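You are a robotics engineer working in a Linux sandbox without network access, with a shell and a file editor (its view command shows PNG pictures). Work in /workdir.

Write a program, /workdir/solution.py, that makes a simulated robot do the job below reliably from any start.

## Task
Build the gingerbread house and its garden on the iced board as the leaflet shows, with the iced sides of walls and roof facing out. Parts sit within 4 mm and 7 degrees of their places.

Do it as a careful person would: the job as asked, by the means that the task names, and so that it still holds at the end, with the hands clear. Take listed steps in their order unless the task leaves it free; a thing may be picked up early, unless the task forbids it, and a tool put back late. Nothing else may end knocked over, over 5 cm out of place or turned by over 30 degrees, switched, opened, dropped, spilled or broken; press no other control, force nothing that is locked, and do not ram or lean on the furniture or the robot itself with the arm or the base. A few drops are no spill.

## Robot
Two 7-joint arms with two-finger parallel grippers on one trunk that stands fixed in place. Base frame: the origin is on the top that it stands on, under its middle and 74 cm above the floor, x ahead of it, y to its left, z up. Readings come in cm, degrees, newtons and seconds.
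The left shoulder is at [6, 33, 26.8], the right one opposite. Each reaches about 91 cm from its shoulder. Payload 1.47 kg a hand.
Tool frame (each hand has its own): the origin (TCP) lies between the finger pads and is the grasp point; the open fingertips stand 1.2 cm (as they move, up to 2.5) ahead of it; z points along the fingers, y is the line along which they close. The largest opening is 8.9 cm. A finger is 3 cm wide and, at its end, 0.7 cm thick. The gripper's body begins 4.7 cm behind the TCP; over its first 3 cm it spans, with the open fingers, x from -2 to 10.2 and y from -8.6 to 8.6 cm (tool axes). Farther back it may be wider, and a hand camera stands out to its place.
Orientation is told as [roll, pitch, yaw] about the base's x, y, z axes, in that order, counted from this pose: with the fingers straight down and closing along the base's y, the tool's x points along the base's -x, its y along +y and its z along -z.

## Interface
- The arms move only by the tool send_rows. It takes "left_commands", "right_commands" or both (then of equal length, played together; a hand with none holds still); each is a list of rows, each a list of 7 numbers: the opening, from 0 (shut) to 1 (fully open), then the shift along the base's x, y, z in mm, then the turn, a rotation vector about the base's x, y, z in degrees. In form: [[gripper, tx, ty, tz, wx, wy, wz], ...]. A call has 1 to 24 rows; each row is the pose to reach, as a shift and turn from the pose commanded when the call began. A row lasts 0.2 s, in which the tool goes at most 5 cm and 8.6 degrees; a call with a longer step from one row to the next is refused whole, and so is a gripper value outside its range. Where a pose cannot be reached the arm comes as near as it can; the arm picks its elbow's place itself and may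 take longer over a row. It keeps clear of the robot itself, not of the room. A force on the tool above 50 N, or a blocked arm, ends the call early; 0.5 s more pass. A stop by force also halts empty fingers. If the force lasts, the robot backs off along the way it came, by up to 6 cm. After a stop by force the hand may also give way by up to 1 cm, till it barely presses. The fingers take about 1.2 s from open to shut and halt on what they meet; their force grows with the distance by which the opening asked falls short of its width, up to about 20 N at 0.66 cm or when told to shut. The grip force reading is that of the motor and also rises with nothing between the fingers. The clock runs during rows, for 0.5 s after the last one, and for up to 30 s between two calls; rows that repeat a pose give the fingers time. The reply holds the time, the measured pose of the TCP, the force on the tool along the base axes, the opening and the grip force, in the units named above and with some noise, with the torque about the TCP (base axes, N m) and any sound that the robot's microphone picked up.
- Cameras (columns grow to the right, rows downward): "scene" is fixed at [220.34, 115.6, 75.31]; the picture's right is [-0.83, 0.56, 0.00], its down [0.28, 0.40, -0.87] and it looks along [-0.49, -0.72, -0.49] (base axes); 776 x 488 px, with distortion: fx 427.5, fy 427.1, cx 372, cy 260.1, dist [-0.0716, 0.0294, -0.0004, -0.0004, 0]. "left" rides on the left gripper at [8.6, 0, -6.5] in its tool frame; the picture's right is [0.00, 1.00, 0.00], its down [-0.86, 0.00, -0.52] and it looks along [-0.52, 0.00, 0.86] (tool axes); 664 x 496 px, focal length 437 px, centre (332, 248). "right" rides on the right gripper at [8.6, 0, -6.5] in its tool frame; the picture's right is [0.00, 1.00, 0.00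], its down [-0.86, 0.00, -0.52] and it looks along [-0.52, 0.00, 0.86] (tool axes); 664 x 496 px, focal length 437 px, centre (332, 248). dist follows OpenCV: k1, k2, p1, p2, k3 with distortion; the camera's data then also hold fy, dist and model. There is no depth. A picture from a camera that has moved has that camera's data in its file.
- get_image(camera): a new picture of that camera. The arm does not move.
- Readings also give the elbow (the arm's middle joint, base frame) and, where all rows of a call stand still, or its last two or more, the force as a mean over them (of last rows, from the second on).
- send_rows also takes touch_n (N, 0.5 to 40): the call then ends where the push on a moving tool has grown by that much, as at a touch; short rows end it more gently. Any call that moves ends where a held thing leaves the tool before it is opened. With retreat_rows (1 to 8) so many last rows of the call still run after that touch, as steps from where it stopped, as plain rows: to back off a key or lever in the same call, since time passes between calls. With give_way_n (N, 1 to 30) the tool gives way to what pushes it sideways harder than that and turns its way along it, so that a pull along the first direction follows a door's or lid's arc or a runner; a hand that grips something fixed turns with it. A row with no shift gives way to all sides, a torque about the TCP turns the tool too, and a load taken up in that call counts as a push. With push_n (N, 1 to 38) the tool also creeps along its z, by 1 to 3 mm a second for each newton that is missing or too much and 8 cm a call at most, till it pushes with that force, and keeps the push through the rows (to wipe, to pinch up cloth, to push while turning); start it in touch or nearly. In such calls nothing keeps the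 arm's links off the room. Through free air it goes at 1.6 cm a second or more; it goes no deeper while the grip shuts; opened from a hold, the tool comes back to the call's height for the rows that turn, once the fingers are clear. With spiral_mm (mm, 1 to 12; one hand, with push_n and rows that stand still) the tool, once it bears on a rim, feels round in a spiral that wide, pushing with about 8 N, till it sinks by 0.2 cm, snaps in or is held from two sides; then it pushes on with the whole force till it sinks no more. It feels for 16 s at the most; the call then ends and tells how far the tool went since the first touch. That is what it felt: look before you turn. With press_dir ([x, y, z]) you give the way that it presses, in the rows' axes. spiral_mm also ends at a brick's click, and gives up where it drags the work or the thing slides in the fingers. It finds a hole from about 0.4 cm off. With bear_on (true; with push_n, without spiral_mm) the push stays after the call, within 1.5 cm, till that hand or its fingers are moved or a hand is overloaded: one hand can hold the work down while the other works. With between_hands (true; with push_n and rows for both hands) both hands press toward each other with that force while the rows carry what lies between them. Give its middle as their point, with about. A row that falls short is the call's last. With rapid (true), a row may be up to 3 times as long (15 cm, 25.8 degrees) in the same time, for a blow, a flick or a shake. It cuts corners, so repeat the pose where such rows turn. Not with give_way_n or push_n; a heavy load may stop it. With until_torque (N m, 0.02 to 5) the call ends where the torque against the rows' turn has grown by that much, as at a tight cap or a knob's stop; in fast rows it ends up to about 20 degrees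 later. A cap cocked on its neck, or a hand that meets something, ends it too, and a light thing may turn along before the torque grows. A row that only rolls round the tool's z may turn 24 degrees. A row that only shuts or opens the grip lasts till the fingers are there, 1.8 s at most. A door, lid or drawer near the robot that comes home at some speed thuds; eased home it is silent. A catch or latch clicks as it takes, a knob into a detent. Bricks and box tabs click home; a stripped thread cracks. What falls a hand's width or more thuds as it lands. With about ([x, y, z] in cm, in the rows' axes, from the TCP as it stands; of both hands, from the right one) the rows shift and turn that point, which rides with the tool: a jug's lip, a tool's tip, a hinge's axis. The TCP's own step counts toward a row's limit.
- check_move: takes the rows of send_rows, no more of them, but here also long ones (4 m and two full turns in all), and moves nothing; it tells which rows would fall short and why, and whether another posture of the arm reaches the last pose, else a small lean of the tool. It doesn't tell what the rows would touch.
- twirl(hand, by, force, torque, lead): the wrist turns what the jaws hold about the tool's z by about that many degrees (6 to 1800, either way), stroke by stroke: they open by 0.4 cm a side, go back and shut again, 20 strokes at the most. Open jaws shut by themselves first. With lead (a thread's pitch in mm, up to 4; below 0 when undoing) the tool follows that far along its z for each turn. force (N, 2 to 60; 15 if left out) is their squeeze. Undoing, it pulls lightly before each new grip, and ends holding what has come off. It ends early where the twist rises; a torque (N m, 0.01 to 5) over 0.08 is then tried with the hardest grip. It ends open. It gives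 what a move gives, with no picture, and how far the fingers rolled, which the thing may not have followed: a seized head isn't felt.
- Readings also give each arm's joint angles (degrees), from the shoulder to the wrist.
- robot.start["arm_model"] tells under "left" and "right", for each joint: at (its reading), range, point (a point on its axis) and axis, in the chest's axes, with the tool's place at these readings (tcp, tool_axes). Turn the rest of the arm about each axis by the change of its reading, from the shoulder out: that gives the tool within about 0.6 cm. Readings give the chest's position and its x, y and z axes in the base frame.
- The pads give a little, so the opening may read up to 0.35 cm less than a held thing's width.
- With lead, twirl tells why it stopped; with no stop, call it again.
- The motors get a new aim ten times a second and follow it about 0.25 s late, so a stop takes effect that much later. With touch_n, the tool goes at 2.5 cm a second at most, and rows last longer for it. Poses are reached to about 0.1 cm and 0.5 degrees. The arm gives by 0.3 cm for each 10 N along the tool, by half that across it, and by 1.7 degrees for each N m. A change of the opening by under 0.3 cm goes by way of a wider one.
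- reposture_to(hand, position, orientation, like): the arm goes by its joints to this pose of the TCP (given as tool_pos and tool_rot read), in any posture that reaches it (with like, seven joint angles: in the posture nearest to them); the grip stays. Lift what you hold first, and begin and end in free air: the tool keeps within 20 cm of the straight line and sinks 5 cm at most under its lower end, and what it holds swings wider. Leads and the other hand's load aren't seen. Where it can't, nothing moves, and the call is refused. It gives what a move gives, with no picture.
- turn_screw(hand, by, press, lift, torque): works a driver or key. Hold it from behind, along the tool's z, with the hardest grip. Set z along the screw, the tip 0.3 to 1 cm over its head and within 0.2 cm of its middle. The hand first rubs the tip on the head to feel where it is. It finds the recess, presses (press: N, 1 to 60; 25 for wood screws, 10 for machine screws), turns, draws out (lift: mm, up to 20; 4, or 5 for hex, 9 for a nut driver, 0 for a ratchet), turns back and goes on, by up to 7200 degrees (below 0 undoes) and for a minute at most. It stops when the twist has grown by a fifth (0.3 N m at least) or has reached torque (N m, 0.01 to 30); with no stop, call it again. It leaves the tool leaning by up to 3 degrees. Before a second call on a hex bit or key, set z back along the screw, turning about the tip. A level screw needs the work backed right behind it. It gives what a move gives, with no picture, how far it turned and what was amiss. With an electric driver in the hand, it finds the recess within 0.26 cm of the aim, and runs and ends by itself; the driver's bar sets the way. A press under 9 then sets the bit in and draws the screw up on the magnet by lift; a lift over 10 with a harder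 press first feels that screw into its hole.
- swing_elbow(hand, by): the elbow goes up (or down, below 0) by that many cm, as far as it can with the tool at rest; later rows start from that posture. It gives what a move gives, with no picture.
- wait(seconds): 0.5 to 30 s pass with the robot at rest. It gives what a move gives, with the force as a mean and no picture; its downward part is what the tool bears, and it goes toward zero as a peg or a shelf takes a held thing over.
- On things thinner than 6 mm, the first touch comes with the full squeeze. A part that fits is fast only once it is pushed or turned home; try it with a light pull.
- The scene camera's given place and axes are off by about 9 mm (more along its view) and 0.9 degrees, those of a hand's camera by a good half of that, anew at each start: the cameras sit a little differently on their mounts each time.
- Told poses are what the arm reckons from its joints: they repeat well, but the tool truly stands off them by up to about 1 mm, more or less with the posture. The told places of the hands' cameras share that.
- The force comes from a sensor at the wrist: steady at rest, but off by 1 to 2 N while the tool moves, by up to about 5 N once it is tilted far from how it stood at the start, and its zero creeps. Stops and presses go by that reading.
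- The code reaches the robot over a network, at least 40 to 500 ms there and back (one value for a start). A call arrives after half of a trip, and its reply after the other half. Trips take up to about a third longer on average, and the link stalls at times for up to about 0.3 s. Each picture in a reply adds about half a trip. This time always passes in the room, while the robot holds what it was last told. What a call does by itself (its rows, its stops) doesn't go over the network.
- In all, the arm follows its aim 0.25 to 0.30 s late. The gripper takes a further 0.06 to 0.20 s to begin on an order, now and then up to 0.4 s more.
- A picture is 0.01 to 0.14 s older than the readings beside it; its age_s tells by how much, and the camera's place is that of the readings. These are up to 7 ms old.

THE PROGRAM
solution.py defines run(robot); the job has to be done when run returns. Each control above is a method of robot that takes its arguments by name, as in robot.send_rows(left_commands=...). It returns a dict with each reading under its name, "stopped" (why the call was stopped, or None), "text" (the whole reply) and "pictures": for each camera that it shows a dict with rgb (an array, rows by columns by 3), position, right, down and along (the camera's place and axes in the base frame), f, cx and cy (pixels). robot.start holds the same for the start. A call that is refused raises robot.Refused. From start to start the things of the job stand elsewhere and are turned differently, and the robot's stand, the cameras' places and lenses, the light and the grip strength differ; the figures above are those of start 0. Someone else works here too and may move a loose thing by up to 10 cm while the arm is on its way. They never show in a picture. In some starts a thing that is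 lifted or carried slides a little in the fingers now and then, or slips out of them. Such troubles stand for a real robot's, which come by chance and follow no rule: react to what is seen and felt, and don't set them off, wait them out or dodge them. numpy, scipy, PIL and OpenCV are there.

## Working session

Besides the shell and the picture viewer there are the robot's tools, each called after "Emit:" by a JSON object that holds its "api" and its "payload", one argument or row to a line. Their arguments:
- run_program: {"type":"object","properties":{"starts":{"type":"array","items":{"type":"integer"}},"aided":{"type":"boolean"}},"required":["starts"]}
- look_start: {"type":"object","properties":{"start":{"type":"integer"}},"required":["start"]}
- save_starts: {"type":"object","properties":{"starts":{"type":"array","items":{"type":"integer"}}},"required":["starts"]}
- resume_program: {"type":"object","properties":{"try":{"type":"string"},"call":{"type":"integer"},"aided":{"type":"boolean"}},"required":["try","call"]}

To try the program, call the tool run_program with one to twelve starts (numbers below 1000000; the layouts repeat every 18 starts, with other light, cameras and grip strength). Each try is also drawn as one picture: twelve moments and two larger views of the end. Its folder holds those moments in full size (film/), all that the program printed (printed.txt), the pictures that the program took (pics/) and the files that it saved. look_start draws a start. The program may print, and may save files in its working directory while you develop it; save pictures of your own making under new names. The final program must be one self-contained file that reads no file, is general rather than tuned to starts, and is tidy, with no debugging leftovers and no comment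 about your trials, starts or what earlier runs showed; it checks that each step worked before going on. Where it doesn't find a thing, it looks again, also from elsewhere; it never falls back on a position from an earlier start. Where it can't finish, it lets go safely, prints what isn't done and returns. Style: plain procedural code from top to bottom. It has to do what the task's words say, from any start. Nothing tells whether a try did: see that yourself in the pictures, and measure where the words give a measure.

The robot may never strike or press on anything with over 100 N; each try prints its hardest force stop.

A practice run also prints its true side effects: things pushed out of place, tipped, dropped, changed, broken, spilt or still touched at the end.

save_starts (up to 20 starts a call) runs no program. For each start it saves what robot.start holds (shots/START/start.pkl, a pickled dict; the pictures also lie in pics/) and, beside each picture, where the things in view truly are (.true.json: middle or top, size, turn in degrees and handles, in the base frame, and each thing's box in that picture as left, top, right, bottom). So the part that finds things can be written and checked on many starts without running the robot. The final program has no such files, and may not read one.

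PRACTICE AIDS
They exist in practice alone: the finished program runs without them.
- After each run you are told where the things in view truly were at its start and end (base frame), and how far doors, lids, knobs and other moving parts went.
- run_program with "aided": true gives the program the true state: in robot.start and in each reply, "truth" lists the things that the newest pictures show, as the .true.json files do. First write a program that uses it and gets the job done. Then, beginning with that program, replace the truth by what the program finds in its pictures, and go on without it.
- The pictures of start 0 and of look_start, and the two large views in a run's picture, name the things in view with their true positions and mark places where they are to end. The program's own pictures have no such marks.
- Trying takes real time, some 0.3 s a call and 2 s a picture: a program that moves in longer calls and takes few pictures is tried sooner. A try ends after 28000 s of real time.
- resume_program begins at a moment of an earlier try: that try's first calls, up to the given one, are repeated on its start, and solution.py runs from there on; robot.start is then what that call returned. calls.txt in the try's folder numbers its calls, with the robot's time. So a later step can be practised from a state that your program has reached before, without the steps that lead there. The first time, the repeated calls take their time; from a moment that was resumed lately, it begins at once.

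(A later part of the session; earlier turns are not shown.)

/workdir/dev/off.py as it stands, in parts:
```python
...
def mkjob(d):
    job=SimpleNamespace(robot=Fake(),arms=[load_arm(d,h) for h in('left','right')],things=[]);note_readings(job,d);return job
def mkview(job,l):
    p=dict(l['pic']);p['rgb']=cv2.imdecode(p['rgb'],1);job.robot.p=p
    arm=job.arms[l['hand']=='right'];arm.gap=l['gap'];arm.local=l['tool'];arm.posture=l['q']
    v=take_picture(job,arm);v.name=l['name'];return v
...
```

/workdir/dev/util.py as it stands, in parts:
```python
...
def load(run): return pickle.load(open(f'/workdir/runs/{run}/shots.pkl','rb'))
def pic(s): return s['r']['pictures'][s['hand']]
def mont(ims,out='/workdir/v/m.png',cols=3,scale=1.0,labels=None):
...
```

```bash
cd /workdir && cat dev/off.py dev/t3.py dev/collect.py dev/util.py; cat v/summ.txt | head -80
```

```text
import sys,time; sys.path.insert(0,'dev')
from util import *
import glob
for f in sorted(glob.glob('src/*.py')): exec(open(f).read())
np.set_printoptions(precision=2,suppress=True,linewidth=170)
class Fake:
    def get_image(self,camera): return dict(pictures={camera:self.p})
def mkjob(d):
    job=SimpleNamespace(robot=Fake(),arms=[load_arm(d,h) for h in('left','right')],things=[]);note_readings(job,d);return job
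def mkview(job,l):
    p=dict(l['pic']);p['rgb']=cv2.imdecode(p['rgb'],1);job.robot.p=p
    arm=job.arms[l['hand']=='right'];arm.gap=l['gap'];arm.local=l['tool'];arm.posture=l['q']
    v=take_picture(job,arm);v.name=l['name'];return v
def yaw(T): return angle_about(Z,X,T[:3,0])
def draw(job,v,things=None,sc=1,crop=None):
    im=cv2.resize(v.rgb.astype(np.uint8),None,fx=sc,fy=sc,interpolation=cv2.INTER_CUBIC)
    for t in things or job.things:
        if t.kind=='trunk':continue
        P=carry(where(t),RIMS[0] if t.kind=='board' else outline(v,t.shape,where(t))[0])
        P=P[~hidden(v.eye,P,things_but(job,t)+[v.fingers])]
        for q in (project(v,P)+.5)*sc-.5:
            if abs(q).max()<5000: cv2.circle(im,tuple(np.round(q).astype(int).tolist()),1 if sc>1 else 0,(0,0,255),-1)
    if crop:
        q=((project(v,point_of(where(things[0]),things[0].shape.middle)))*sc).astype(int);q=np.clip(q,crop,np.array(im.shape[1::-1])-crop)
        im=im[q[1]-crop:q[1]+crop,q[0]-crop:q[0]+crop]
    return im
exec(open('dev/off.py').read())
ims=[]
for r in('005_start0','005_start8'):
    D=pickle.load(open(f'runs/{r}/log.pkl','rb'));job=mkjob(D['start']);V=[mkview(job,l) for l in D['log']]
    sv=[v for v in V if v.name=='survey']
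    t=time.time();sc,T=locate(sv[1:2],board_pattern());print(sc,T[:3,3],yaw(T),time.time()-t, 'none',locate(sv[5:6],board_pattern())[0],locate(sv[0:1],board_pattern())[0])
    job.board=add_thing(job,'board',T)
    for k in range(7):
        sc,T=locate(sv[k:k+1],leaflet_pattern());print('leaf',k,sc,T[:3,3],yaw(T))
    for arm in job.arms[::-1]:
        t=time.time();print(calibrate(job,arm,[v for v in V if v.arm is arm and v.name in('cal','survey')]),difference(np.eye(4),arm.mount_error),job.board.local[:3,3],yaw(job.board.local),time.time()-t)
    for v in V: v.eye=v.told@v.arm.mount_error
    for k,p in(('leaflet',leaflet_pattern()),('house rack',rack_pattern('house rack')),('garden rack',rack_pattern('garden rack'))):
        t=time.time();sc,T=locate(sv,p);print(k,sc,T[:3,3],yaw(T),time.time()-t);th=add_thing(job,k,T)
        if k in PACKED:
            R=[add_thing(job,n,shift(x,y,z),th) for n,x,y,z in PACKED[k]]
            t=time.time();print(fit(job,sv,th,(1,1,.02,.01,.01,3),riders=R),where(R[0])[:3,3],yaw(th.local),time.time()-t)
    ims+=[draw(job,sv[k]) for k in(0,1,4 if r[-1]=='0' else 6)]
mont(ims)
import pickle, time
LOG=[]
def snap(job,arm,name):
    r=job.robot.get_image(camera=arm.hand); p=dict(r['pictures'][arm.hand])
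    p['rgb']=cv2.imencode('.png',p['rgb'])[1]
    LOG.append(dict(name=name,hand=arm.hand,pic=p,truth=r.get('truth'),tool=arm.local,gap=arm.gap,q=arm.posture))
def aim_camera(job, arm, target, distance, slants=(0, 15, 31), unlike=(), seen=None):
    options = []
    for slant, yaw in product(slants, range(0, 360, 30)):
        camera = turn(Z, yaw) @ turn(Y, 31 - slant) @ DOWN @ arm.mount
        camera[:3, 3] = target - distance * camera[:3, 2]
        if any(camera[:3, 2] @ other > np.cos(np.radians(35)) for other in unlike):
            continue
        posture = best_posture(job, arm, camera @ inverse(arm.mount), arm.posture)
        if posture is not None:
            cost = awkwardness(arm, posture)[0] + np.abs(posture - arm.posture).max() / 60 + abs(slant - slants[0]) / 10
            options.append((cost, posture))
    for _, posture in sorted(options, key=lambda option: option[0]):
        if moving_clearance(job, arm, [posture]) > 1.8 and travel(job, arm, posture):
            return True
    return False
def run(robot):
    job=SimpleNamespace(robot=robot,arms=[load_arm(robot.start,h) for h in('left','right')],things=[])
    note_readings(job,robot.start); left,right=job.arms
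    rp=robot.reposture_to
    def rp2(**k):
        t=time.time()
        try: r=rp(**k)
        except robot.Refused as e: print('REFUSED',e,np.round(k['position']),np.round(k['like'])); raise
        dq=np.abs(np.array(r[k['hand']+'_joint angles'])-k['like']).max()
        if dq>3 or r['stopped'] or time.time()-t>8: print('rp',r['time_s'],round(time.time()-t,1),dq,r['stopped'])
        return r
    robot.reposture_to=rp2
    for arm in job.arms: glide(job,arm,shift(z=max(0,34-arm.local[2,3]))@arm.local,step=4)
    SHAPES['unknown']=shape(white=[box((20,90),(-90,90),(0,27)),box((0,20),(-20,20),(0,27))])
    unk=add_thing(job,'unknown',np.eye(4)); job.things=[]
    park(job,left)
    truth=robot.start['truth']; truth=truth['things'] if isinstance(truth,dict) else truth
    B=np.array(truth[0]['centre'])
    for arm,spots in((right,[(50,-42),(45,-10),(22,-8)]),(left,[(48,15),(48,46),(24,52),(16,12)])):
        for xy in spots:
            if aim_camera(job,arm,np.array([*xy,0.]),52): snap(job,arm,'survey')
            else: print('no view',xy)
        q=None
        for k in (0,4,8,12):
            for yaw in range(0,360,30):
                T=pose(B*(1,1,0)+(0,0,19)+k*unit((arm.points[0]-B)*(1,1,0)))@turn(Z,yaw)@DOWN
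                c=best_posture(job,arm,T)
                if c is not None and (q is None or abs(c[6])<abs(q[6])): q=c
            if q is not None: break
        for a in (-110,0,110):
            q=q.copy();q[6]=a
            if a==-110: travel(job,arm,raised(job,arm,q,34))
            travel(job,arm,q); snap(job,arm,'cal')
        travel(job,arm,raised(job,arm,q,34))
        if arm is left:
            for t in truth:
                if t['name'] in('candy cane','chimney cookie'):
                    un=[]
                    for k in range(2):
                        if aim_camera(job,arm,np.array(t['centre']),40 if t['centre'][0]<35 and t['centre'][1]<B[1]+40 else 27,(20,31),un): snap(job,arm,t['name']); un.append(LOG[-1]['pic']['along'])
                        else: print('no close view',t)
                    travel(job,arm,raised(job,arm,arm.posture,32))
        park(job,arm)
    pickle.dump(dict(start={k:v for k,v in robot.start.items()},log=LOG),open('log.pkl','wb'))
import pickle,numpy as np,cv2
from PIL import Image
def load(run): return pickle.load(open(f'/workdir/runs/{run}/shots.pkl','rb'))
def pic(s): return s['r']['pictures'][s['hand']]
def mont(ims,out='/workdir/v/m.png',cols=3,scale=1.0,labels=None):
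    ims=[np.ascontiguousarray(cv2.resize(i,None,fx=scale,fy=scale,interpolation=cv2.INTER_AREA if scale<1 else cv2.INTER_CUBIC)) for i in ims]
    w=max(i.shape[1] for i in ims);h=max(i.shape[0] for i in ims)
    rows=(len(ims)+cols-1)//cols
    M=np.zeros((h*rows,w*cols,3),np.uint8)
    for k,i in enumerate(ims):
        if i.ndim==2: i=np.dstack([i]*3)
        if labels is not None: cv2.putText(i,str(labels[k]),(4,16),0,0.55,(0,255,255),2)
        M[(k//cols)*h:(k//cols)*h+i.shape[0],(k%cols)*w:(k%cols)*w+i.shape[1]]=i
    Image.fromarray(M).save(out)
== 0 [30.81, 34.54, 29.51] [0.0, 0.0, 0.0] [66.52, -32.99, 21.61] [0.0, 0.0, 0.1] [-0.01, -0.01, 26.79] [220.34 115.6   75.31] (488, 776, 3) 436.6 (496, 664, 3) 436.6 [6.0, 33.0, 0.0]
    iced board [44.2, 5.7, 0.9] [26.0, 20.0, 1.8] 102.0 0 [0.0, 1.8] {}
    gable with doorway [42.6, -33.4, 6.2] [14.2, 0.7, 11.2] 86.0 0 [0.6, 11.8] {}
    gable with window [35.2, -32.8, 6.2] [14.2, 0.7, 11.2] 86.0 0 [0.6, 11.8] {}
    red door cookie [44.2, 40.6, 3.2] [2.6, 0.7, 5.2] 91.0 0 [0.6, 5.8] {}
    chimney cookie [47.5, 21.4, 2.7] [3.8, 2.6, 4.1] 116.0 55 [-0.1, 5.4] {}
    side wall cookie [50.6, -34.0, 3.8] [6.8, 0.7, 6.4] 86.0 0 [0.6, 7.0] {}
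    roof cookie [43.7, -19.4, 4.4] [11.0, 0.7, 7.6] 86.0 0 [0.6, 8.2] {}
    tree cookie with a foot [43.9, 27.5, 3.6] [4.8, 0.6, 6.0] 91.0 0 [0.6, 6.6] {}
    tree cookie with a tip [37.9, 27.4, 3.8] [4.8, 0.6, 6.3] 91.0 0 [0.6, 6.9] {}
    candy cane [40.3, 55.3, 0.5] [3.2, 1.0, 8.1] -71.0 90 [0.0, 1.0] {}
    side wall cookie [51.7, -20.0, 3.8] [6.8, 0.7, 6.4] 86.0 0 [0.6, 7.0] {}
    roof cookie [36.2, -18.8, 4.4] [11.0, 0.7, 7.6] 86.0 0 [0.6, 8.2] {}
    tree cookie with a foot [43.8, 34.0, 3.6] [4.8, 0.6, 6.0] 91.0 0 [0.6, 6.6] {}
    tree cookie with a tip [37.8, 33.9, 3.8] [4.8, 0.6, 6.3] 91.0 0 [0.6, 6.9] {}
    candy cane [61.3, 58.3, 0.5] [3.2, 1.0, 8.1] -13.0 90 [0.0, 1.0] {}
    gumdrop [52.8, 34.2, 3.3] [1.8, 1.8, 2.9] 91.0 0 [1.8, 4.7] {}
== 1 [39.88, 45.52, 26.54] [0.0, 0.0, 0.0] [46.26, 0.99, 33.32] [0.0, 0.0, 0.0] [-0.0, -0.01, 26.79] [158.46 155.69  53.54] (488, 776, 3) 436.6 (496, 664, 3) 436.6 [6.0, 33.0, 0.0]
    iced board [43.0, 2.0, 0.9] [26.0, 20.0, 1.8] 90.0 0 [0.0, 1.8] {}
    gable with doorway [42.0, -34.9, 6.2] [14.2, 0.7, 11.2] 85.0 0 [0.6, 11.8] {}
    gable with window [34.5, -34.2, 6.2] [14.2, 0.7, 11.2] 85.0 0 [0.6, 11.8] {}
    red door cookie [45.0, 34.5, 3.2] [2.6, 0.7, 5.2] 90.0 0 [0.6, 5.8] {}
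    chimney cookie [44.9, 47.7, 2.1] [3.8, 2.6, 4.1] 137.0 0 [0.0, 4.1] {}
    side wall cookie [49.9, -35.6, 3.8] [6.8, 0.7, 6.4] 85.0 0 [0.6, 7.0] {}
    roof cookie [43.3, -20.9, 4.4] [11.0, 0.7, 7.6] 85.0 0 [0.6, 8.2] {}
    tree cookie with a foot [44.5, 21.5, 3.6] [4.8, 0.6, 6.0] 90.0 0 [0.6, 6.6] {}
    tree cookie with a tip [38.5, 21.5, 3.8] [4.8, 0.6, 6.3] 90.0 0 [0.6, 6.9] {}
    candy cane [30.1, 43.3, 0.5] [3.2, 1.0, 8.1] -156.0 90 [0.0, 1.0] {}
    side wall cookie [51.3, -21.7, 3.8] [6.8, 0.7, 6.4] 85.0 0 [0.6, 7.0] {}
    roof cookie [35.8, -20.2, 4.4] [11.0, 0.7, 7.6] 85.0 0 [0.6, 8.2] {}
    tree cookie with a foot [44.5, 28.0, 3.6] [4.8, 0.6, 6.0] 90.0 0 [0.6, 6.6] {}
    tree cookie with a tip [38.5, 28.0, 3.8] [4.8, 0.6, 6.3] 90.0 0 [0.6, 6.9] {}
    candy cane [48.8, 54.8, 0.5] [3.2, 1.0, 8.1] -89.0 90 [0.0, 1.0] {}
    gumdrop [53.5, 28.0, 3.3] [1.8, 1.8, 2.9] 90.0 0 [1.8, 4.7] {}
== 2 [43.65, 30.78, 27.46] [0.1, 0.0, 0.0] [46.27, -0.54, 26.77] [0.0, 0.0, 0.0] [-0.0, 0.0, 26.79] [121.37 150.52  41.01] (488, 776, 3) 436.6 (496, 664, 3) 436.6 [6.0, 33.0, 0.0]
    iced board [45.0, -7.2, 0.9] [26.0, 20.0, 1.8] 92.0 0 [0.0, 1.8] {}
    gable with doorway [42.2, -44.2, 6.2] [14.2, 0.7, 11.2] 89.0 0 [0.6, 11.8] {}
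    gable with window [34.8, -44.0, 6.2] [14.2, 0.7, 11.2] 89.0 0 [0.6, 11.8] {}
    red door cookie [45.8, 30.2, 3.2] [2.6, 0.7, 5.2] 85.0 0 [0.6, 5.8] {}
    chimney cookie [26.2, 36.4, 2.1] [3.8, 2.6, 4.1] -10.0 0 [0.0, 4.1] {}
    side wall cookie [50.2, -44.4, 3.8] [6.8, 0.7, 6.4] 89.0 0 [0.6, 7.0] {}
    roof cookie [42.6, -30.2, 4.4] [11.0, 0.7, 7.6] 89.0 0 [0.6, 8.2] {}
    tree cookie with a foot [44.2, 17.3, 3.6] [4.8, 0.6, 6.0] 85.0 0 [0.6, 6.6] {}
    tree cookie with a tip [38.2, 17.8, 3.8] [4.8, 0.6, 6.3] 85.0 0 [0.6, 6.9] {}
    candy cane [58.6, 13.8, 0.5] [3.2, 1.0, 8.1] 156.0 90 [0.0, 1.0] {}
    side wall cookie [50.6, -30.4, 3.8] [6.8, 0.7, 6.4] 89.0 0 [0.6, 7.0] {}
    roof cookie [35.1, -30.1, 4.4] [11.0, 0.7, 7.6] 89.0 0 [0.6, 8.2] {}
    tree cookie with a foot [44.7, 23.7, 3.6] [4.8, 0.6, 6.0] 85.0 0 [0.6, 6.6] {}
    tree cookie with a tip [38.8, 24.3, 3.8] [4.8, 0.6, 6.3] 85.0 0 [0.6, 6.9] {}
    candy cane [27.7, 31.0, 0.5] [3.2, 1.0, 8.1] -112.0 90 [0.0, 1.0] {}
    gumdrop [53.7, 22.9, 3.3] [1.8, 1.8, 2.9] 85.0 0 [1.8, 4.7] {}
== 3 [43.79, 45.69, 27.91] [0.0, 0.0, 0.0] [46.28, 1.79, 24.18] [0.0, 0.0, -0.1] [0.02, -0.0, 26.79] [106.33 152.24  48.82] (488, 776, 3) 436.6 (496, 664, 3) 436.6 [6.0, 33.0, 0.0]
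    iced board [46.0, -2.8, 0.9] [26.0, 20.0, 1.8] 91.0 0 [0.0, 1.8] {}
    gable with doorway [47.6, -40.3, 6.2] [14.2, 0.7, 11.2] 99.0 0 [0.6, 11.8] {}
    gable with window [40.1, -41.5, 6.2] [14.2, 0.7, 11.2] 99.0 0 [0.6, 11.8] {}
    red door cookie [45.6, 30.9, 3.2] [2.6, 0.7, 5.2] 90.0 0 [0.6, 5.8] {}
    chimney cookie [44.0, 45.7, 1.3] [3.8, 2.6, 4.1] -177.0 88 [-0.1, 2.6] {}
    side wall cookie [55.4, -39.0, 3.8] [6.8, 0.7, 6.4] 99.0 0 [0.6, 7.0] {}
    roof cookie [45.3, -26.5, 4.4] [11.0, 0.7, 7.6] 99.0 0 [0.6, 8.2] {}
    tree cookie with a foot [45.1, 17.9, 3.6] [4.8, 0.6, 6.0] 90.0 0 [0.6, 6.6] {}
    tree cookie with a tip [39.1, 17.8, 3.8] [4.8, 0.6, 6.3] 90.0 0 [0.6, 6.9] {}
    candy cane [40.6, 50.7, 0.5] [3.2, 1.0, 8.1] 56.0 90 [0.0, 1.0] {}
    side wall cookie [53.2, -25.2, 3.8] [6.8, 0.7, 6.4] 99.0 0 [0.6, 7.0] {}
    roof cookie [37.9, -27.7, 4.4] [11.0, 0.7, 7.6] 99.0 0 [0.6, 8.2] {}
    tree cookie with a foot [45.1, 24.4, 3.6] [4.8, 0.6, 6.0] 90.0 0 [0.6, 6.6] {}
    tree cookie with a tip [39.1, 24.3, 3.8] [4.8, 0.6, 6.3] 90.0 0 [0.6, 6.9] {}
    candy cane [26.9, 30.2, 0.5] [3.2, 1.0, 8.1] 26.0 90 [0.0, 1.0] {}
    gumdrop [54.1, 24.4, 3.3] [1.8, 1.8, 2.9] 90.0 0 [1.8, 4.7] {}
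== 4 [38.6, 25.53, 30.29] [0.1, 0.0, 0.0] [55.01, -33.0, 21.62] [0.0, -0.1, 0.0] [0.02, 0.01, 26.79] [145.97 217.17 108.44] (488, 776, 3) 436.6 (496, 664, 3) 436.6 [6.0, 33.0, 0.0]
    iced board [45.7, -6.3, 0.9] [26.0, 20.0, 1.8] 91.0 0 [0.0, 1.8] {}
    gable with doorway [44.7, -42.4, 6.2] [14.2, 0.7, 11.2] 91.0 0 [0.6, 11.8] {}
    gable with window [37.2, -42.5, 6.2] [14.2, 0.7, 11.2] 91.0 0 [0.6, 11.8] {}
    red door cookie [45.0, 29.5, 3.2] [2.6, 0.7, 5.2] 90.0 0 [0.6, 5.8] {}
    chimney cookie [61.5, 20.8, 2.1] [3.8, 2.6, 4.1] -110.0 0 [0.0, 4.1] {}
    side wall cookie [52.7, -42.2, 3.8] [6.8, 0.7, 6.4] 91.0 0 [0.6, 7.0] {}
    roof cookie [44.4, -28.4, 4.4] [11.0, 0.7, 7.6] 91.0 0 [0.6, 8.2] {}
    tree cookie with a foot [44.5, 16.5, 3.6] [4.8, 0.6, 6.0] 90.0 0 [0.6, 6.6] {}
    tree cookie with a tip [38.5, 16.5, 3.8] [4.8, 0.6, 6.3] 90.0 0 [0.6, 6.9] {}
    candy cane [27.6, 46.4, 0.5] [3.2, 1.0, 8.1] 27.0 90 [0.0, 1.0] {}
    side wall cookie [52.4, -28.2, 3.8] [6.8, 0.7, 6.4] 91.0 0 [0.6, 7.0] {}
```

View /workdir/v/m.png

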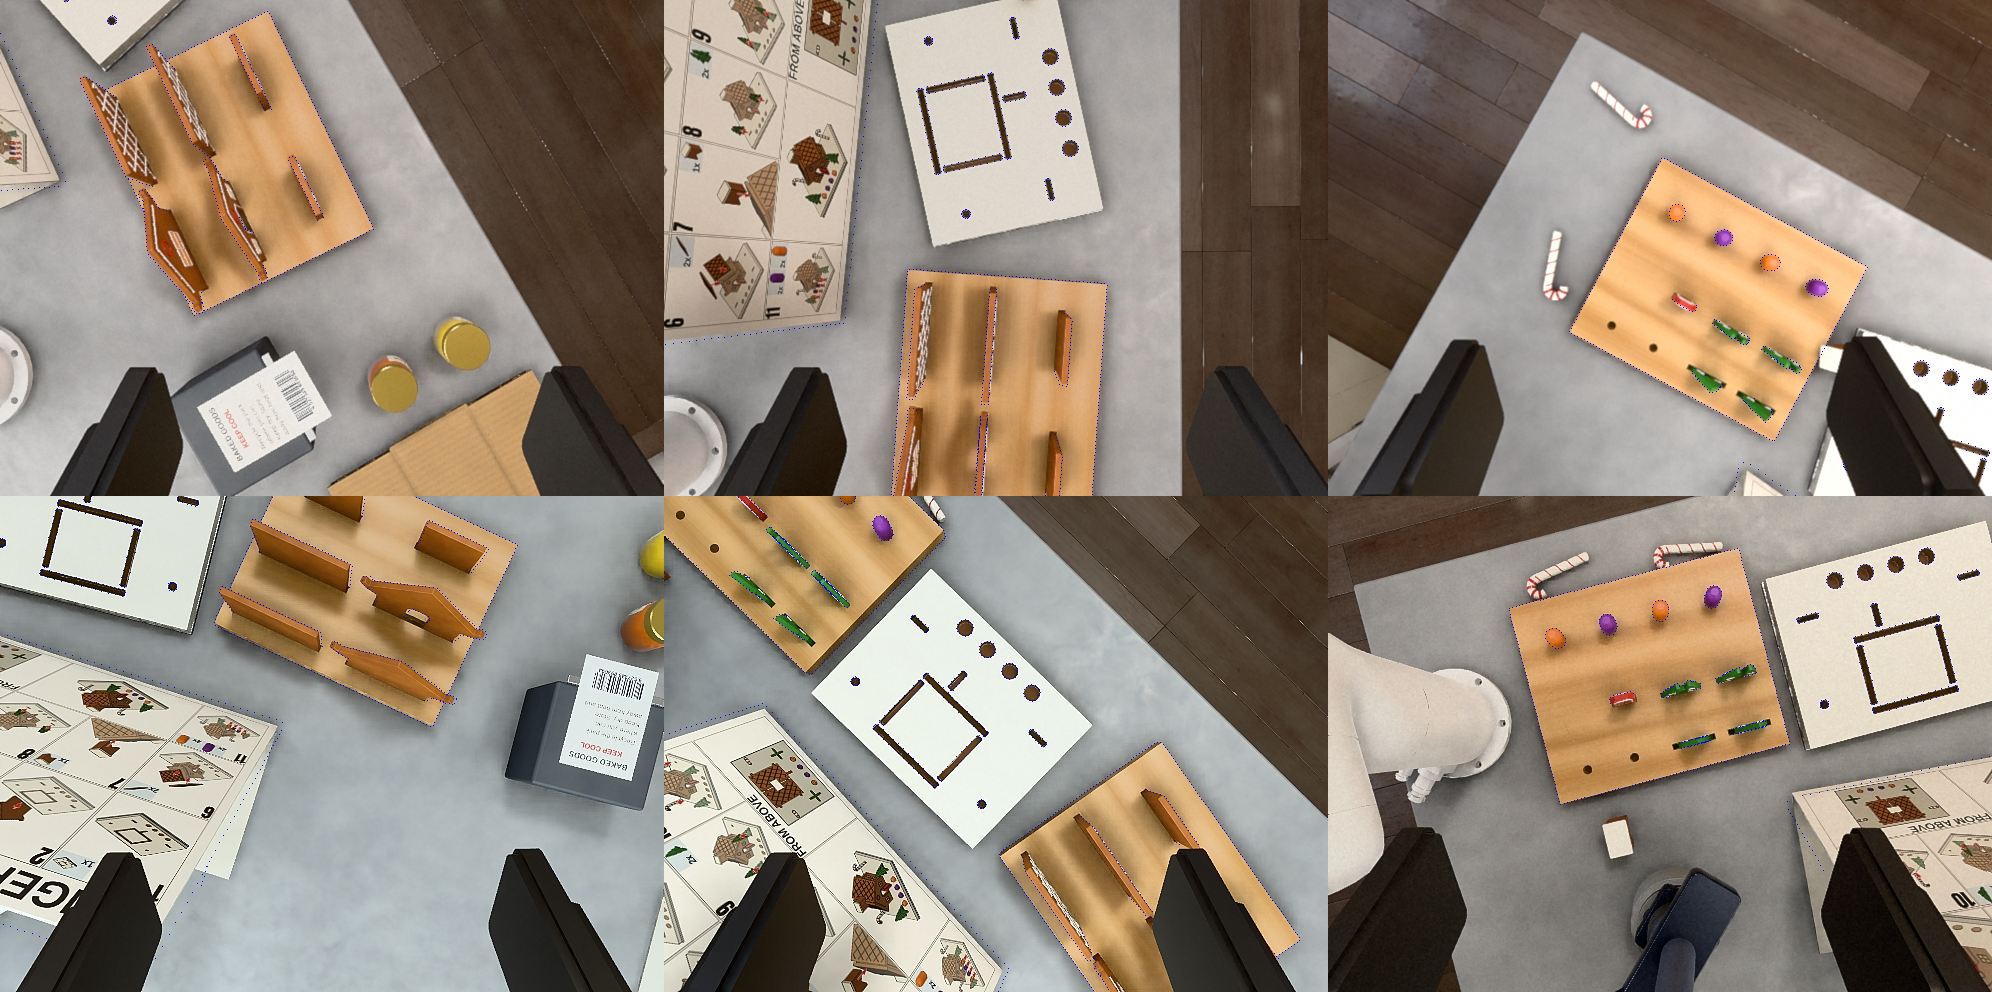

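```bash
cd /workdir && grep -E "^==|iced board|chimney|candy|gable with window|red door" v/summ.txt | cut -c1-90; ls runs runs/005_start0 v
```

```text
== 0 [30.81, 34.54, 29.51] [0.0, 0.0, 0.0] [66.52, -32.99, 21.61] [0.0, 0.0, 0.1] [-0.01, 
    iced board [44.2, 5.7, 0.9] [26.0, 20.0, 1.8] 102.0 0 [0.0, 1.8] {}
    gable with window [35.2, -32.8, 6.2] [14.2, 0.7, 11.2] 86.0 0 [0.6, 11.8] {}
    red door cookie [44.2, 40.6, 3.2] [2.6, 0.7, 5.2] 91.0 0 [0.6, 5.8] {}
    chimney cookie [47.5, 21.4, 2.7] [3.8, 2.6, 4.1] 116.0 55 [-0.1, 5.4] {}
    candy cane [40.3, 55.3, 0.5] [3.2, 1.0, 8.1] -71.0 90 [0.0, 1.0] {}
    candy cane [61.3, 58.3, 0.5] [3.2, 1.0, 8.1] -13.0 90 [0.0, 1.0] {}
== 1 [39.88, 45.52, 26.54] [0.0, 0.0, 0.0] [46.26, 0.99, 33.32] [0.0, 0.0, 0.0] [-0.0, -0.
    iced board [43.0, 2.0, 0.9] [26.0, 20.0, 1.8] 90.0 0 [0.0, 1.8] {}
    gable with window [34.5, -34.2, 6.2] [14.2, 0.7, 11.2] 85.0 0 [0.6, 11.8] {}
    red door cookie [45.0, 34.5, 3.2] [2.6, 0.7, 5.2] 90.0 0 [0.6, 5.8] {}
    chimney cookie [44.9, 47.7, 2.1] [3.8, 2.6, 4.1] 137.0 0 [0.0, 4.1] {}
    candy cane [30.1, 43.3, 0.5] [3.2, 1.0, 8.1] -156.0 90 [0.0, 1.0] {}
    candy cane [48.8, 54.8, 0.5] [3.2, 1.0, 8.1] -89.0 90 [0.0, 1.0] {}
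== 2 [43.65, 30.78, 27.46] [0.1, 0.0, 0.0] [46.27, -0.54, 26.77] [0.0, 0.0, 0.0] [-0.0, 0.
    iced board [45.0, -7.2, 0.9] [26.0, 20.0, 1.8] 92.0 0 [0.0, 1.8] {}
    gable with window [34.8, -44.0, 6.2] [14.2, 0.7, 11.2] 89.0 0 [0.6, 11.8] {}
    red door cookie [45.8, 30.2, 3.2] [2.6, 0.7, 5.2] 85.0 0 [0.6, 5.8] {}
    chimney cookie [26.2, 36.4, 2.1] [3.8, 2.6, 4.1] -10.0 0 [0.0, 4.1] {}
    candy cane [58.6, 13.8, 0.5] [3.2, 1.0, 8.1] 156.0 90 [0.0, 1.0] {}
    candy cane [27.7, 31.0, 0.5] [3.2, 1.0, 8.1] -112.0 90 [0.0, 1.0] {}
== 3 [43.79, 45.69, 27.91] [0.0, 0.0, 0.0] [46.28, 1.79, 24.18] [0.0, 0.0, -0.1] [0.02, -0
    iced board [46.0, -2.8, 0.9] [26.0, 20.0, 1.8] 91.0 0 [0.0, 1.8] {}
    gable with window [40.1, -41.5, 6.2] [14.2, 0.7, 11.2] 99.0 0 [0.6, 11.8] {}
    red door cookie [45.6, 30.9, 3.2] [2.6, 0.7, 5.2] 90.0 0 [0.6, 5.8] {}
    chimney cookie [44.0, 45.7, 1.3] [3.8, 2.6, 4.1] -177.0 88 [-0.1, 2.6] {}
    candy cane [40.6, 50.7, 0.5] [3.2, 1.0, 8.1] 56.0 90 [0.0, 1.0] {}
    candy cane [26.9, 30.2, 0.5] [3.2, 1.0, 8.1] 26.0 90 [0.0, 1.0] {}
== 4 [38.6, 25.53, 30.29] [0.1, 0.0, 0.0] [55.01, -33.0, 21.62] [0.0, -0.1, 0.0] [0.02, 0.
    iced board [45.7, -6.3, 0.9] [26.0, 20.0, 1.8] 91.0 0 [0.0, 1.8] {}
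    gable with window [37.2, -42.5, 6.2] [14.2, 0.7, 11.2] 91.0 0 [0.6, 11.8] {}
    red door cookie [45.0, 29.5, 3.2] [2.6, 0.7, 5.2] 90.0 0 [0.6, 5.8] {}
    chimney cookie [61.5, 20.8, 2.1] [3.8, 2.6, 4.1] -110.0 0 [0.0, 4.1] {}
    candy cane [27.6, 46.4, 0.5] [3.2, 1.0, 8.1] 27.0 90 [0.0, 1.0] {}
    candy cane [31.6, 23.1, 0.5] [3.2, 1.0, 8.1] 166.0 90 [0.0, 1.0] {}
== 5 [46.47, 43.84, 27.5] [0.1, 0.0, -0.1] [49.57, 2.05, 31.4] [0.0, 0.0, 0.0] [0.0, 0.01,
    iced board [40.5, -3.1, 0.9] [26.0, 20.0, 1.8] 90.0 0 [0.0, 1.8] {}
    gable with window [36.6, -39.8, 6.2] [14.2, 0.7, 11.2] 87.0 0 [0.6, 11.8] {}
    red door cookie [45.0, 29.5, 3.2] [2.6, 0.7, 5.2] 90.0 0 [0.6, 5.8] {}
    chimney cookie [42.6, 45.7, 2.1] [3.8, 2.6, 4.1] -32.0 0 [0.0, 4.1] {}
    candy cane [19.6, 34.8, 0.5] [3.2, 1.0, 8.1] -42.0 90 [0.0, 1.0] {}
    candy cane [61.2, 13.3, 0.5] [3.2, 1.0, 8.1] 145.0 90 [0.0, 1.0] {}
== 6 [33.73, 41.38, 34.95] [0.0, 0.1, 0.0] [45.59, 8.03, 29.92] [0.0, 0.0, 0.0] [-0.01, 0.
    iced board [54.2, 20.1, 0.9] [26.0, 20.0, 1.8] 80.0 0 [0.0, 1.8] {}
    gable with window [40.7, -18.0, 6.2] [14.2, 0.7, 11.2] 93.0 0 [0.6, 11.8] {}
    red door cookie [50.0, 54.5, 3.2] [2.6, 0.7, 5.2] 90.0 0 [0.6, 5.8] {}
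    chimney cookie [55.0, 27.2, 3.9] [3.8, 2.6, 4.1] -122.0 0 [1.8, 5.9] {}
    candy cane [31.4, 62.6, 0.5] [3.2, 1.0, 8.1] 143.0 90 [0.0, 1.0] {}
    candy cane [33.5, 56.7, 0.5] [3.2, 1.0, 8.1] -144.0 90 [0.0, 1.0] {}
== 7 [38.06, 26.31, 30.12] [0.1, 0.0, 0.0] [46.31, -0.85, 29.29] [0.0, -0.1, -0.1] [0.0, -
    iced board [43.0, -3.0, 0.9] [26.0, 20.0, 1.8] 90.0 0 [0.0, 1.8] {}
    gable with window [39.9, -40.6, 6.2] [14.2, 0.7, 11.2] 92.0 0 [0.6, 11.8] {}
    red door cookie [43.6, 31.8, 3.2] [2.6, 0.7, 5.2] 83.0 0 [0.6, 5.8] {}
    chimney cookie [62.9, 23.1, 2.1] [3.8, 2.6, 4.1] -84.0 0 [0.0, 4.1] {}
    candy cane [58.5, 9.9, 0.5] [3.2, 1.0, 8.1] 110.0 90 [0.0, 1.0] {}
    candy cane [44.7, 10.7, 1.6] [3.2, 1.0, 8.1] -144.0 70 [-0.4, 3.7] {}
== 8 [41.88, 29.17, 28.77] [0.0, 0.1, 0.0] [45.52, -8.27, 27.39] [0.0, 0.0, 0.1] [0.02, 0.
    iced board [40.3, -5.8, 0.9] [26.0, 20.0, 1.8] 135.0 0 [0.0, 1.8] {}
    gable with window [59.4, -38.7, 6.2] [14.2, 0.7, 11.2] 124.0 0 [0.6, 11.8] {}
    red door cookie [18.0, 17.3, 3.2] [2.6, 0.7, 5.2] 135.0 0 [0.6, 5.8] {}
    chimney cookie [4.6, 10.1, 2.1] [3.8, 2.6, 4.1] -136.0 0 [0.0, 4.1] {}
    candy cane [36.3, 19.6, 0.5] [3.2, 1.0, 8.1] -147.0 90 [0.0, 1.0] {}
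    candy cane [26.7, 31.2, 0.5] [3.2, 1.0, 8.1] -126.0 90 [0.0, 1.0] {}
== 9 [40.27, 47.39, 31.69] [0.0, 0.0, 0.0] [46.29, 0.19, 27.03] [0.0, 0.0, 0.0] [0.0, -0.0
    iced board [43.5, 0.4, 0.9] [26.0, 20.0, 1.8] 91.0 0 [0.0, 1.8] {}
    gable with window [37.5, -43.4, 6.2] [14.2, 0.7, 11.2] 99.0 0 [0.6, 11.8] {}
    red door cookie [44.7, 35.4, 3.2] [2.6, 0.7, 5.2] 93.0 0 [0.6, 5.8] {}
    chimney cookie [43.0, 47.7, 2.1] [3.8, 2.6, 4.1] -62.0 0 [0.0, 4.1] {}
    candy cane [58.0, 11.9, 0.5] [3.2, 1.0, 8.1] 170.0 90 [0.0, 1.0] {}
    candy cane [22.6, 30.1, 0.5] [3.2, 1.0, 8.1] -62.0 90 [0.0, 1.0] {}
== 10 [21.16, 70.08, 30.89] [0.1, 0.0, 0.0] [46.2, 2.12, 27.81] [0.0, -0.1, 0.0] [-0.01, 0
    iced board [41.7, -3.0, 0.9] [26.0, 20.0, 1.8] 92.0 0 [0.0, 1.8] {}
    gable with window [33.8, -41.2, 6.2] [14.2, 0.7, 11.2] 88.0 0 [0.6, 11.8] {}
    red door cookie [44.2, 37.0, 3.2] [2.6, 0.7, 5.2] 76.0 0 [0.6, 5.8] {}
    chimney cookie [31.7, 42.3, 1.9] [3.8, 2.6, 4.1] -54.0 88 [-0.1, 3.8] {}
    candy cane [59.9, 8.2, 0.5] [3.2, 1.0, 8.1] -73.0 90 [0.0, 1.0] {}
    candy cane [30.5, 34.4, 0.5] [3.2, 1.0, 8.1] -41.0 90 [0.0, 1.0] {}
== 11 [43.82, 45.61, 25.1] [0.0, 0.0, -0.1] [39.04, 3.01, 31.46] [0.0, 0.0, 0.0] [0.0, 0.0
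    iced board [48.7, 2.0, 0.9] [26.0, 20.0, 1.8] -3.0 0 [0.0, 1.8] {}
    gable with window [34.7, -31.5, 6.2] [14.2, 0.7, 11.2] 70.0 0 [0.6, 11.8] {}
    red door cookie [45.0, 34.5, 3.2] [2.6, 0.7, 5.2] 90.0 0 [0.6, 5.8] {}
    chimney cookie [55.0, 47.2, 2.1] [3.8, 2.6, 4.1] 72.0 0 [0.0, 4.1] {}
    candy cane [58.6, 40.9, 2.3] [3.2, 1.0, 8.1] -68.0 90 [1.8, 2.8] {}
    candy cane [33.5, 40.5, 0.5] [3.2, 1.0, 8.1] 15.0 90 [0.0, 1.0] {}
== 12 [42.61, 47.9, 25.65] [0.0, -0.1, 0.0] [46.24, -0.68, 34.06] [0.0, 0.0, 0.0] [-0.0, -
    iced board [42.1, -6.2, 0.9] [26.0, 20.0, 1.8] 97.0 0 [0.0, 1.8] {}
    gable with window [33.9, -42.9, 6.2] [14.2, 0.7, 11.2] 81.0 0 [0.6, 11.8] {}
    red door cookie [45.0, 29.5, 3.2] [2.6, 0.7, 5.2] 90.0 0 [0.6, 5.8] {}
    chimney cookie [17.2, 42.2, 2.1] [3.8, 2.6, 4.1] 23.0 0 [0.0, 4.1] {}
    candy cane [29.8, 38.5, 0.5] [3.2, 1.0, 8.1] 78.0 90 [0.0, 1.0] {}
    candy cane [25.2, 43.9, 0.5] [3.2, 1.0, 8.1] 48.0 90 [0.0, 1.0] {}
== 13 [39.06, 24.7, 32.06] [-0.1, 0.1, 0.1] [38.15, -8.93, 30.16] [0.0, 0.0, 0.0] [0.0, -0
    iced board [46.3, -4.9, 0.9] [26.0, 20.0, 1.8] 6.0 0 [0.0, 1.8] {}
    gable with window [34.0, -39.3, 6.2] [14.2, 0.7, 11.2] 77.0 0 [0.6, 11.8] {}
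    red door cookie [43.4, 31.1, 3.2] [2.6, 0.7, 5.2] 89.0 0 [0.6, 5.8] {}
    chimney cookie [62.5, 17.8, 2.1] [3.8, 2.6, 4.1] -100.0 0 [0.0, 4.1] {}
    candy cane [31.5, 24.0, 0.5] [3.2, 1.0, 8.1] 173.0 90 [0.0, 1.0] {}
    candy cane [62.3, 28.3, 0.5] [3.2, 1.0, 8.1] 1.0 90 [0.0, 1.0] {}
== 14 [40.26, 22.81, 28.54] [0.0, 0.0, 0.0] [43.84, -14.81, 24.09] [0.0, -0.1, 0.1] [0.01,
    iced board [48.8, -14.1, 0.9] [26.0, 20.0, 1.8] 91.0 0 [0.0, 1.8] {}
    gable with window [35.4, -55.5, 6.2] [14.2, 0.7, 11.2] 99.0 0 [0.6, 11.8] {}
    red door cookie [45.0, 19.5, 3.2] [2.6, 0.7, 5.2] 90.0 0 [0.6, 5.8] {}
    chimney cookie [40.8, 32.5, 1.3] [3.8, 2.6, 4.1] 171.0 88 [-0.1, 2.6] {}
    candy cane [34.2, 3.8, 0.5] [3.2, 1.0, 8.1] -19.0 90 [0.0, 1.0] {}
    candy cane [59.8, 7.2, 0.5] [3.2, 1.0, 8.1] 174.0 90 [0.0, 1.0] {}
== 15 [43.21, 49.84, 24.95] [-0.1, -0.1, 0.0] [46.26, 1.97, 33.71] [0.0, 0.1, -0.2] [0.02,
    iced board [48.3, 6.4, 0.9] [26.0, 20.0, 1.8] 83.0 0 [0.0, 1.8] {}
    gable with window [37.6, -33.4, 6.2] [14.2, 0.7, 11.2] 98.0 0 [0.6, 11.8] {}
    red door cookie [45.0, 39.5, 3.2] [2.6, 0.7, 5.2] 90.0 0 [0.6, 5.8] {}
    chimney cookie [55.1, 52.1, 2.1] [3.8, 2.6, 4.1] 79.0 0 [0.0, 4.1] {}
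    candy cane [62.6, 35.3, 0.5] [3.2, 1.0, 8.1] 11.0 90 [0.0, 1.0] {}
    candy cane [21.5, 36.9, 0.5] [3.2, 1.0, 8.1] -79.0 90 [0.0, 1.0] {}
== 16 [38.03, 26.39, 31.56] [0.0, 0.0, 0.0] [45.61, -7.71, 26.21] [0.0, 0.0, 0.0] [0.0, 0.
    iced board [47.5, -4.4, 0.9] [26.0, 20.0, 1.8] 12.0 0 [0.0, 1.8] {}
    gable with window [37.8, -39.4, 6.2] [14.2, 0.7, 11.2] 80.0 0 [0.6, 11.8] {}
    red door cookie [45.0, 29.5, 3.2] [2.6, 0.7, 5.2] 90.0 0 [0.6, 5.8] {}
    chimney cookie [33.7, 21.2, 2.1] [3.8, 2.6, 4.1] -102.0 0 [0.0, 4.1] {}
    candy cane [32.9, 50.0, 0.5] [3.2, 1.0, 8.1] 128.0 90 [0.0, 1.0] {}
    candy cane [50.6, 47.0, 0.5] [3.2, 1.0, 8.1] 19.0 90 [0.0, 1.0] {}
== 17 [38.6, 25.52, 33.31] [0.0, -0.1, 0.0] [45.63, -7.57, 27.01] [0.0, 0.0, 0.0] [-0.01, 
    iced board [48.0, -6.7, 0.9] [26.0, 20.0, 1.8] -6.0 0 [0.0, 1.8] {}
    gable with window [33.9, -41.1, 6.2] [14.2, 0.7, 11.2] 90.0 0 [0.6, 11.8] {}
    red door cookie [45.0, 29.5, 3.2] [2.6, 0.7, 5.2] 90.0 0 [0.6, 5.8] {}
    chimney cookie [61.8, 22.4, 1.9] [3.8, 2.6, 4.1] -11.0 88 [-0.1, 3.8] {}
    candy cane [27.2, 32.4, 0.5] [3.2, 1.0, 8.1] -169.0 90 [0.0, 1.0] {}
    candy cane [62.3, 12.6, 0.5] [3.2, 1.0, 8.1] -22.0 90 [0.0, 1.0] {}
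runs:
002_start1
003_start1
004_start1
005_start0
005_start8

runs/005_start0:
calls.txt
film
film.png
log.pkl
pics
printed.txt
solution.py

v:
a.png
cal3.npy
cal5.npy
m.png
sc0.png
sc1.png
summ.txt
```

```bash
cd /workdir && cat > dev/t4.py <<'E'
exec(open('dev/off.py').read())
ims=[]
for r in('005_start0','005_start8'):
    D=pickle.load(open(f'runs/{r}/log.pkl','rb'));job=mkjob(D['start']);V=[mkview(job,l) for l in D['log']]
    ims+=[v.rgb[98:398,182:482].astype(np.uint8) for v in V if v.name not in('survey','cal')]
mont(ims,cols=6)
S=load('002_start1');print(len(S))
mont([pic(s)['rgb'] for s in S],out='v/a.png',cols=4,scale=.7)
E
python3 dev/t4.py
```

```text
9
```

View /workdir/v/m.png

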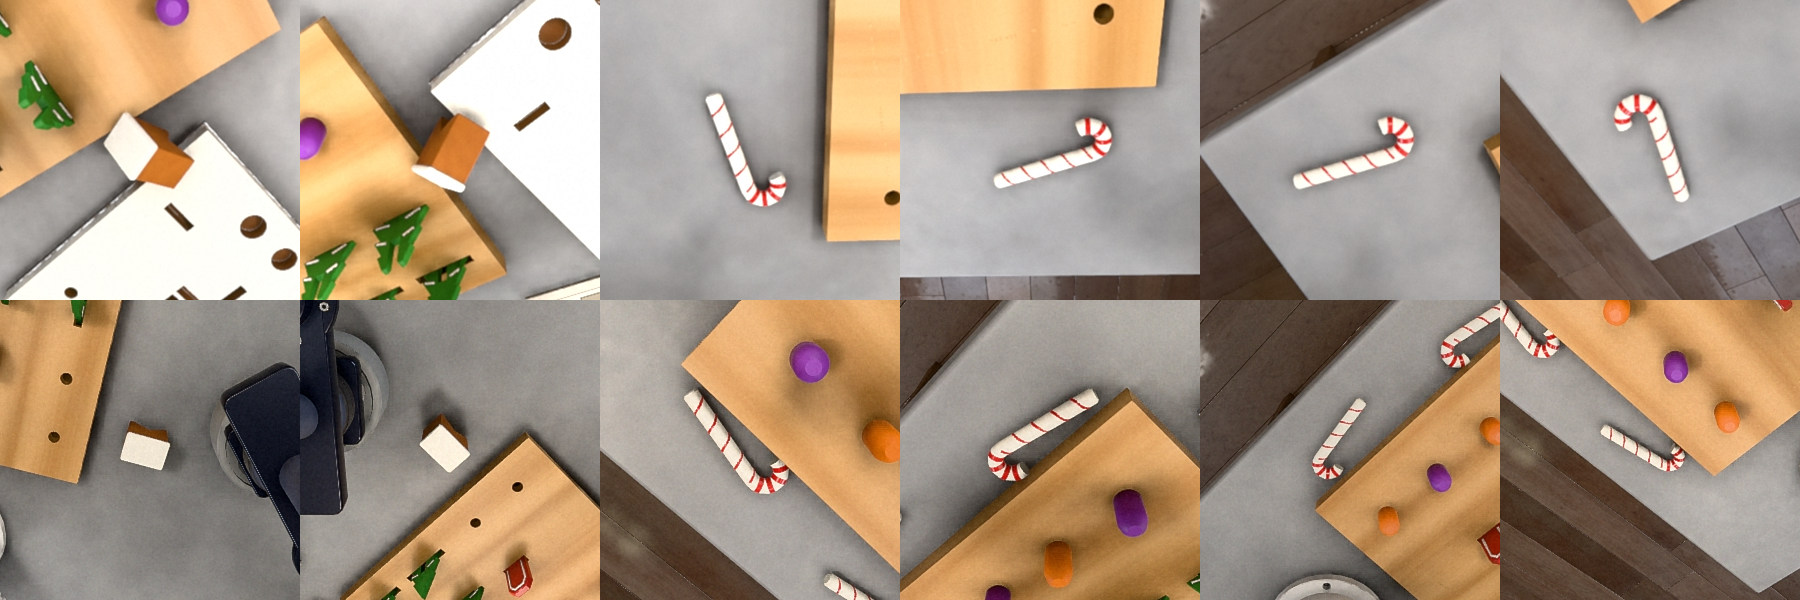

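View /workdir/v/a.png

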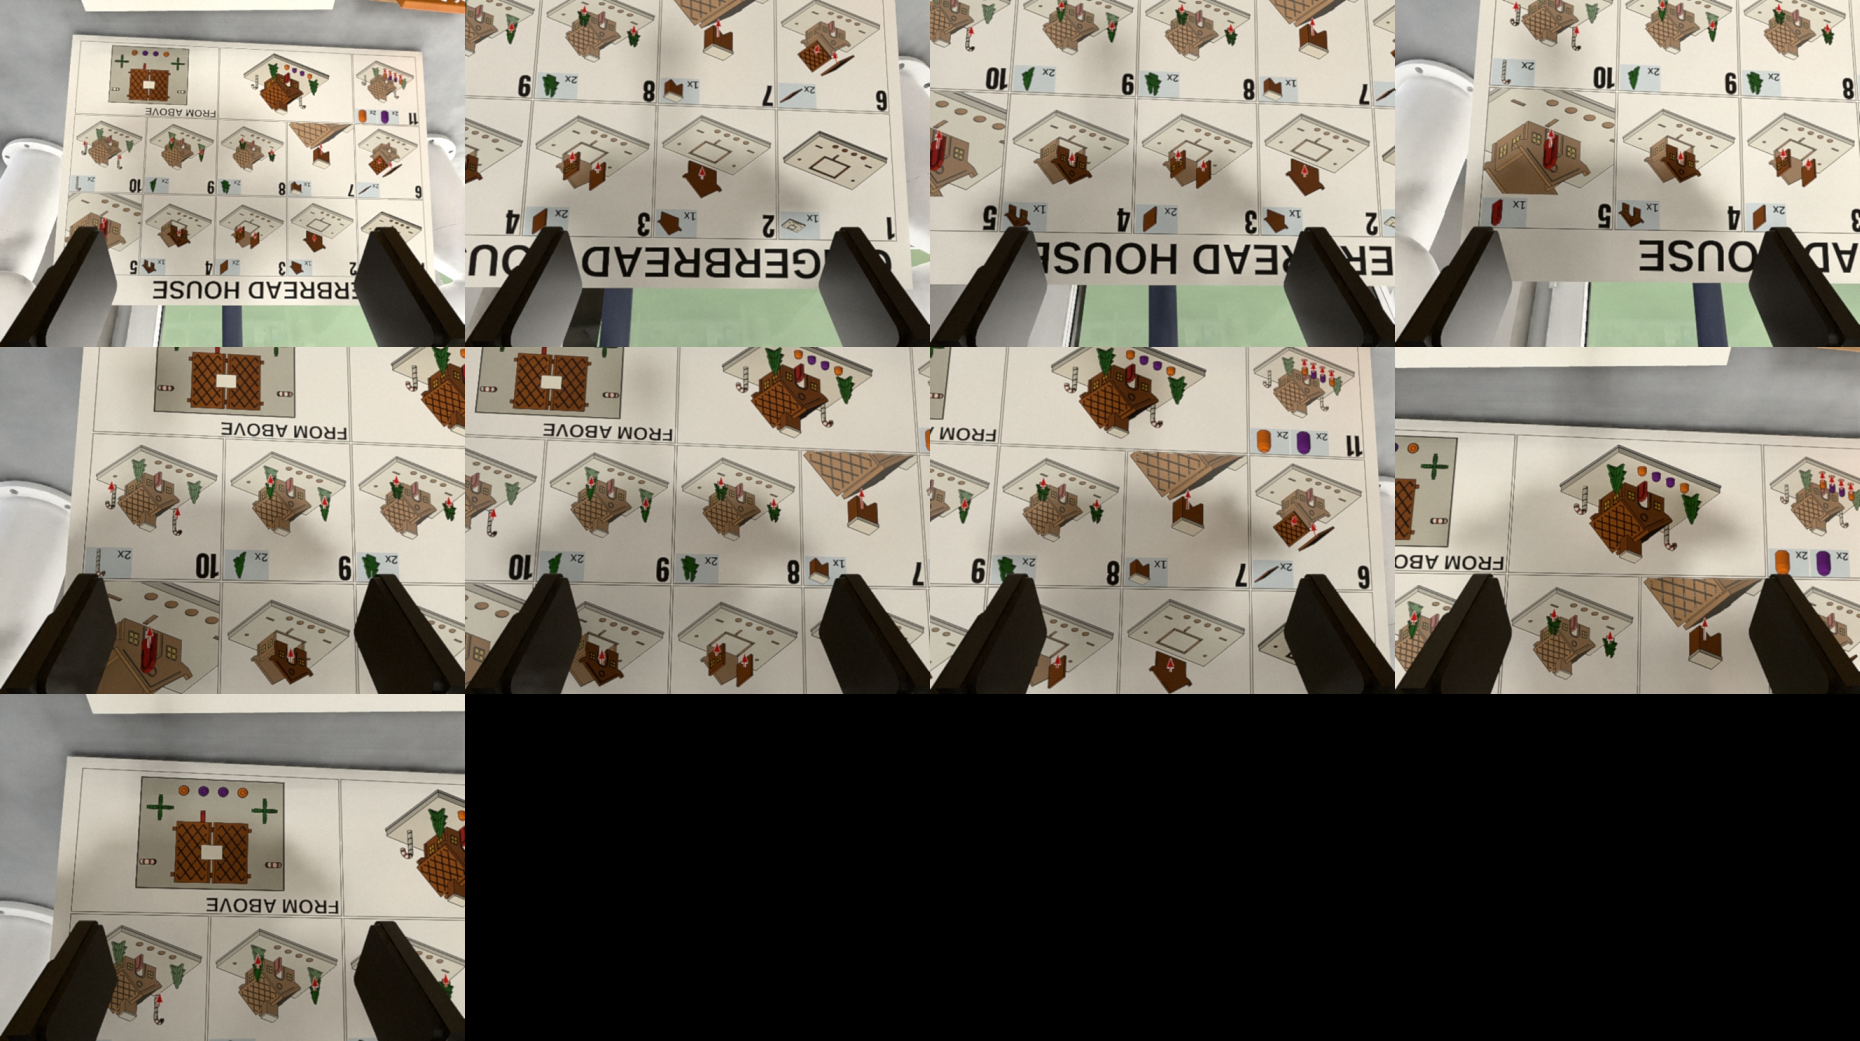

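```bash
cd /workdir && cat > dev/t5.py <<'E'
exec(open('dev/off.py').read())
ims=[]
for n in range(18):
    d=pickle.load(open(f'shots/{n}/start.pkl','rb'));ims.append(d['pictures']['left']['rgb'])
mont(ims,cols=6,scale=.45,labels=range(18))
E
python3 dev/t5.py
```

```text
(no output)
```

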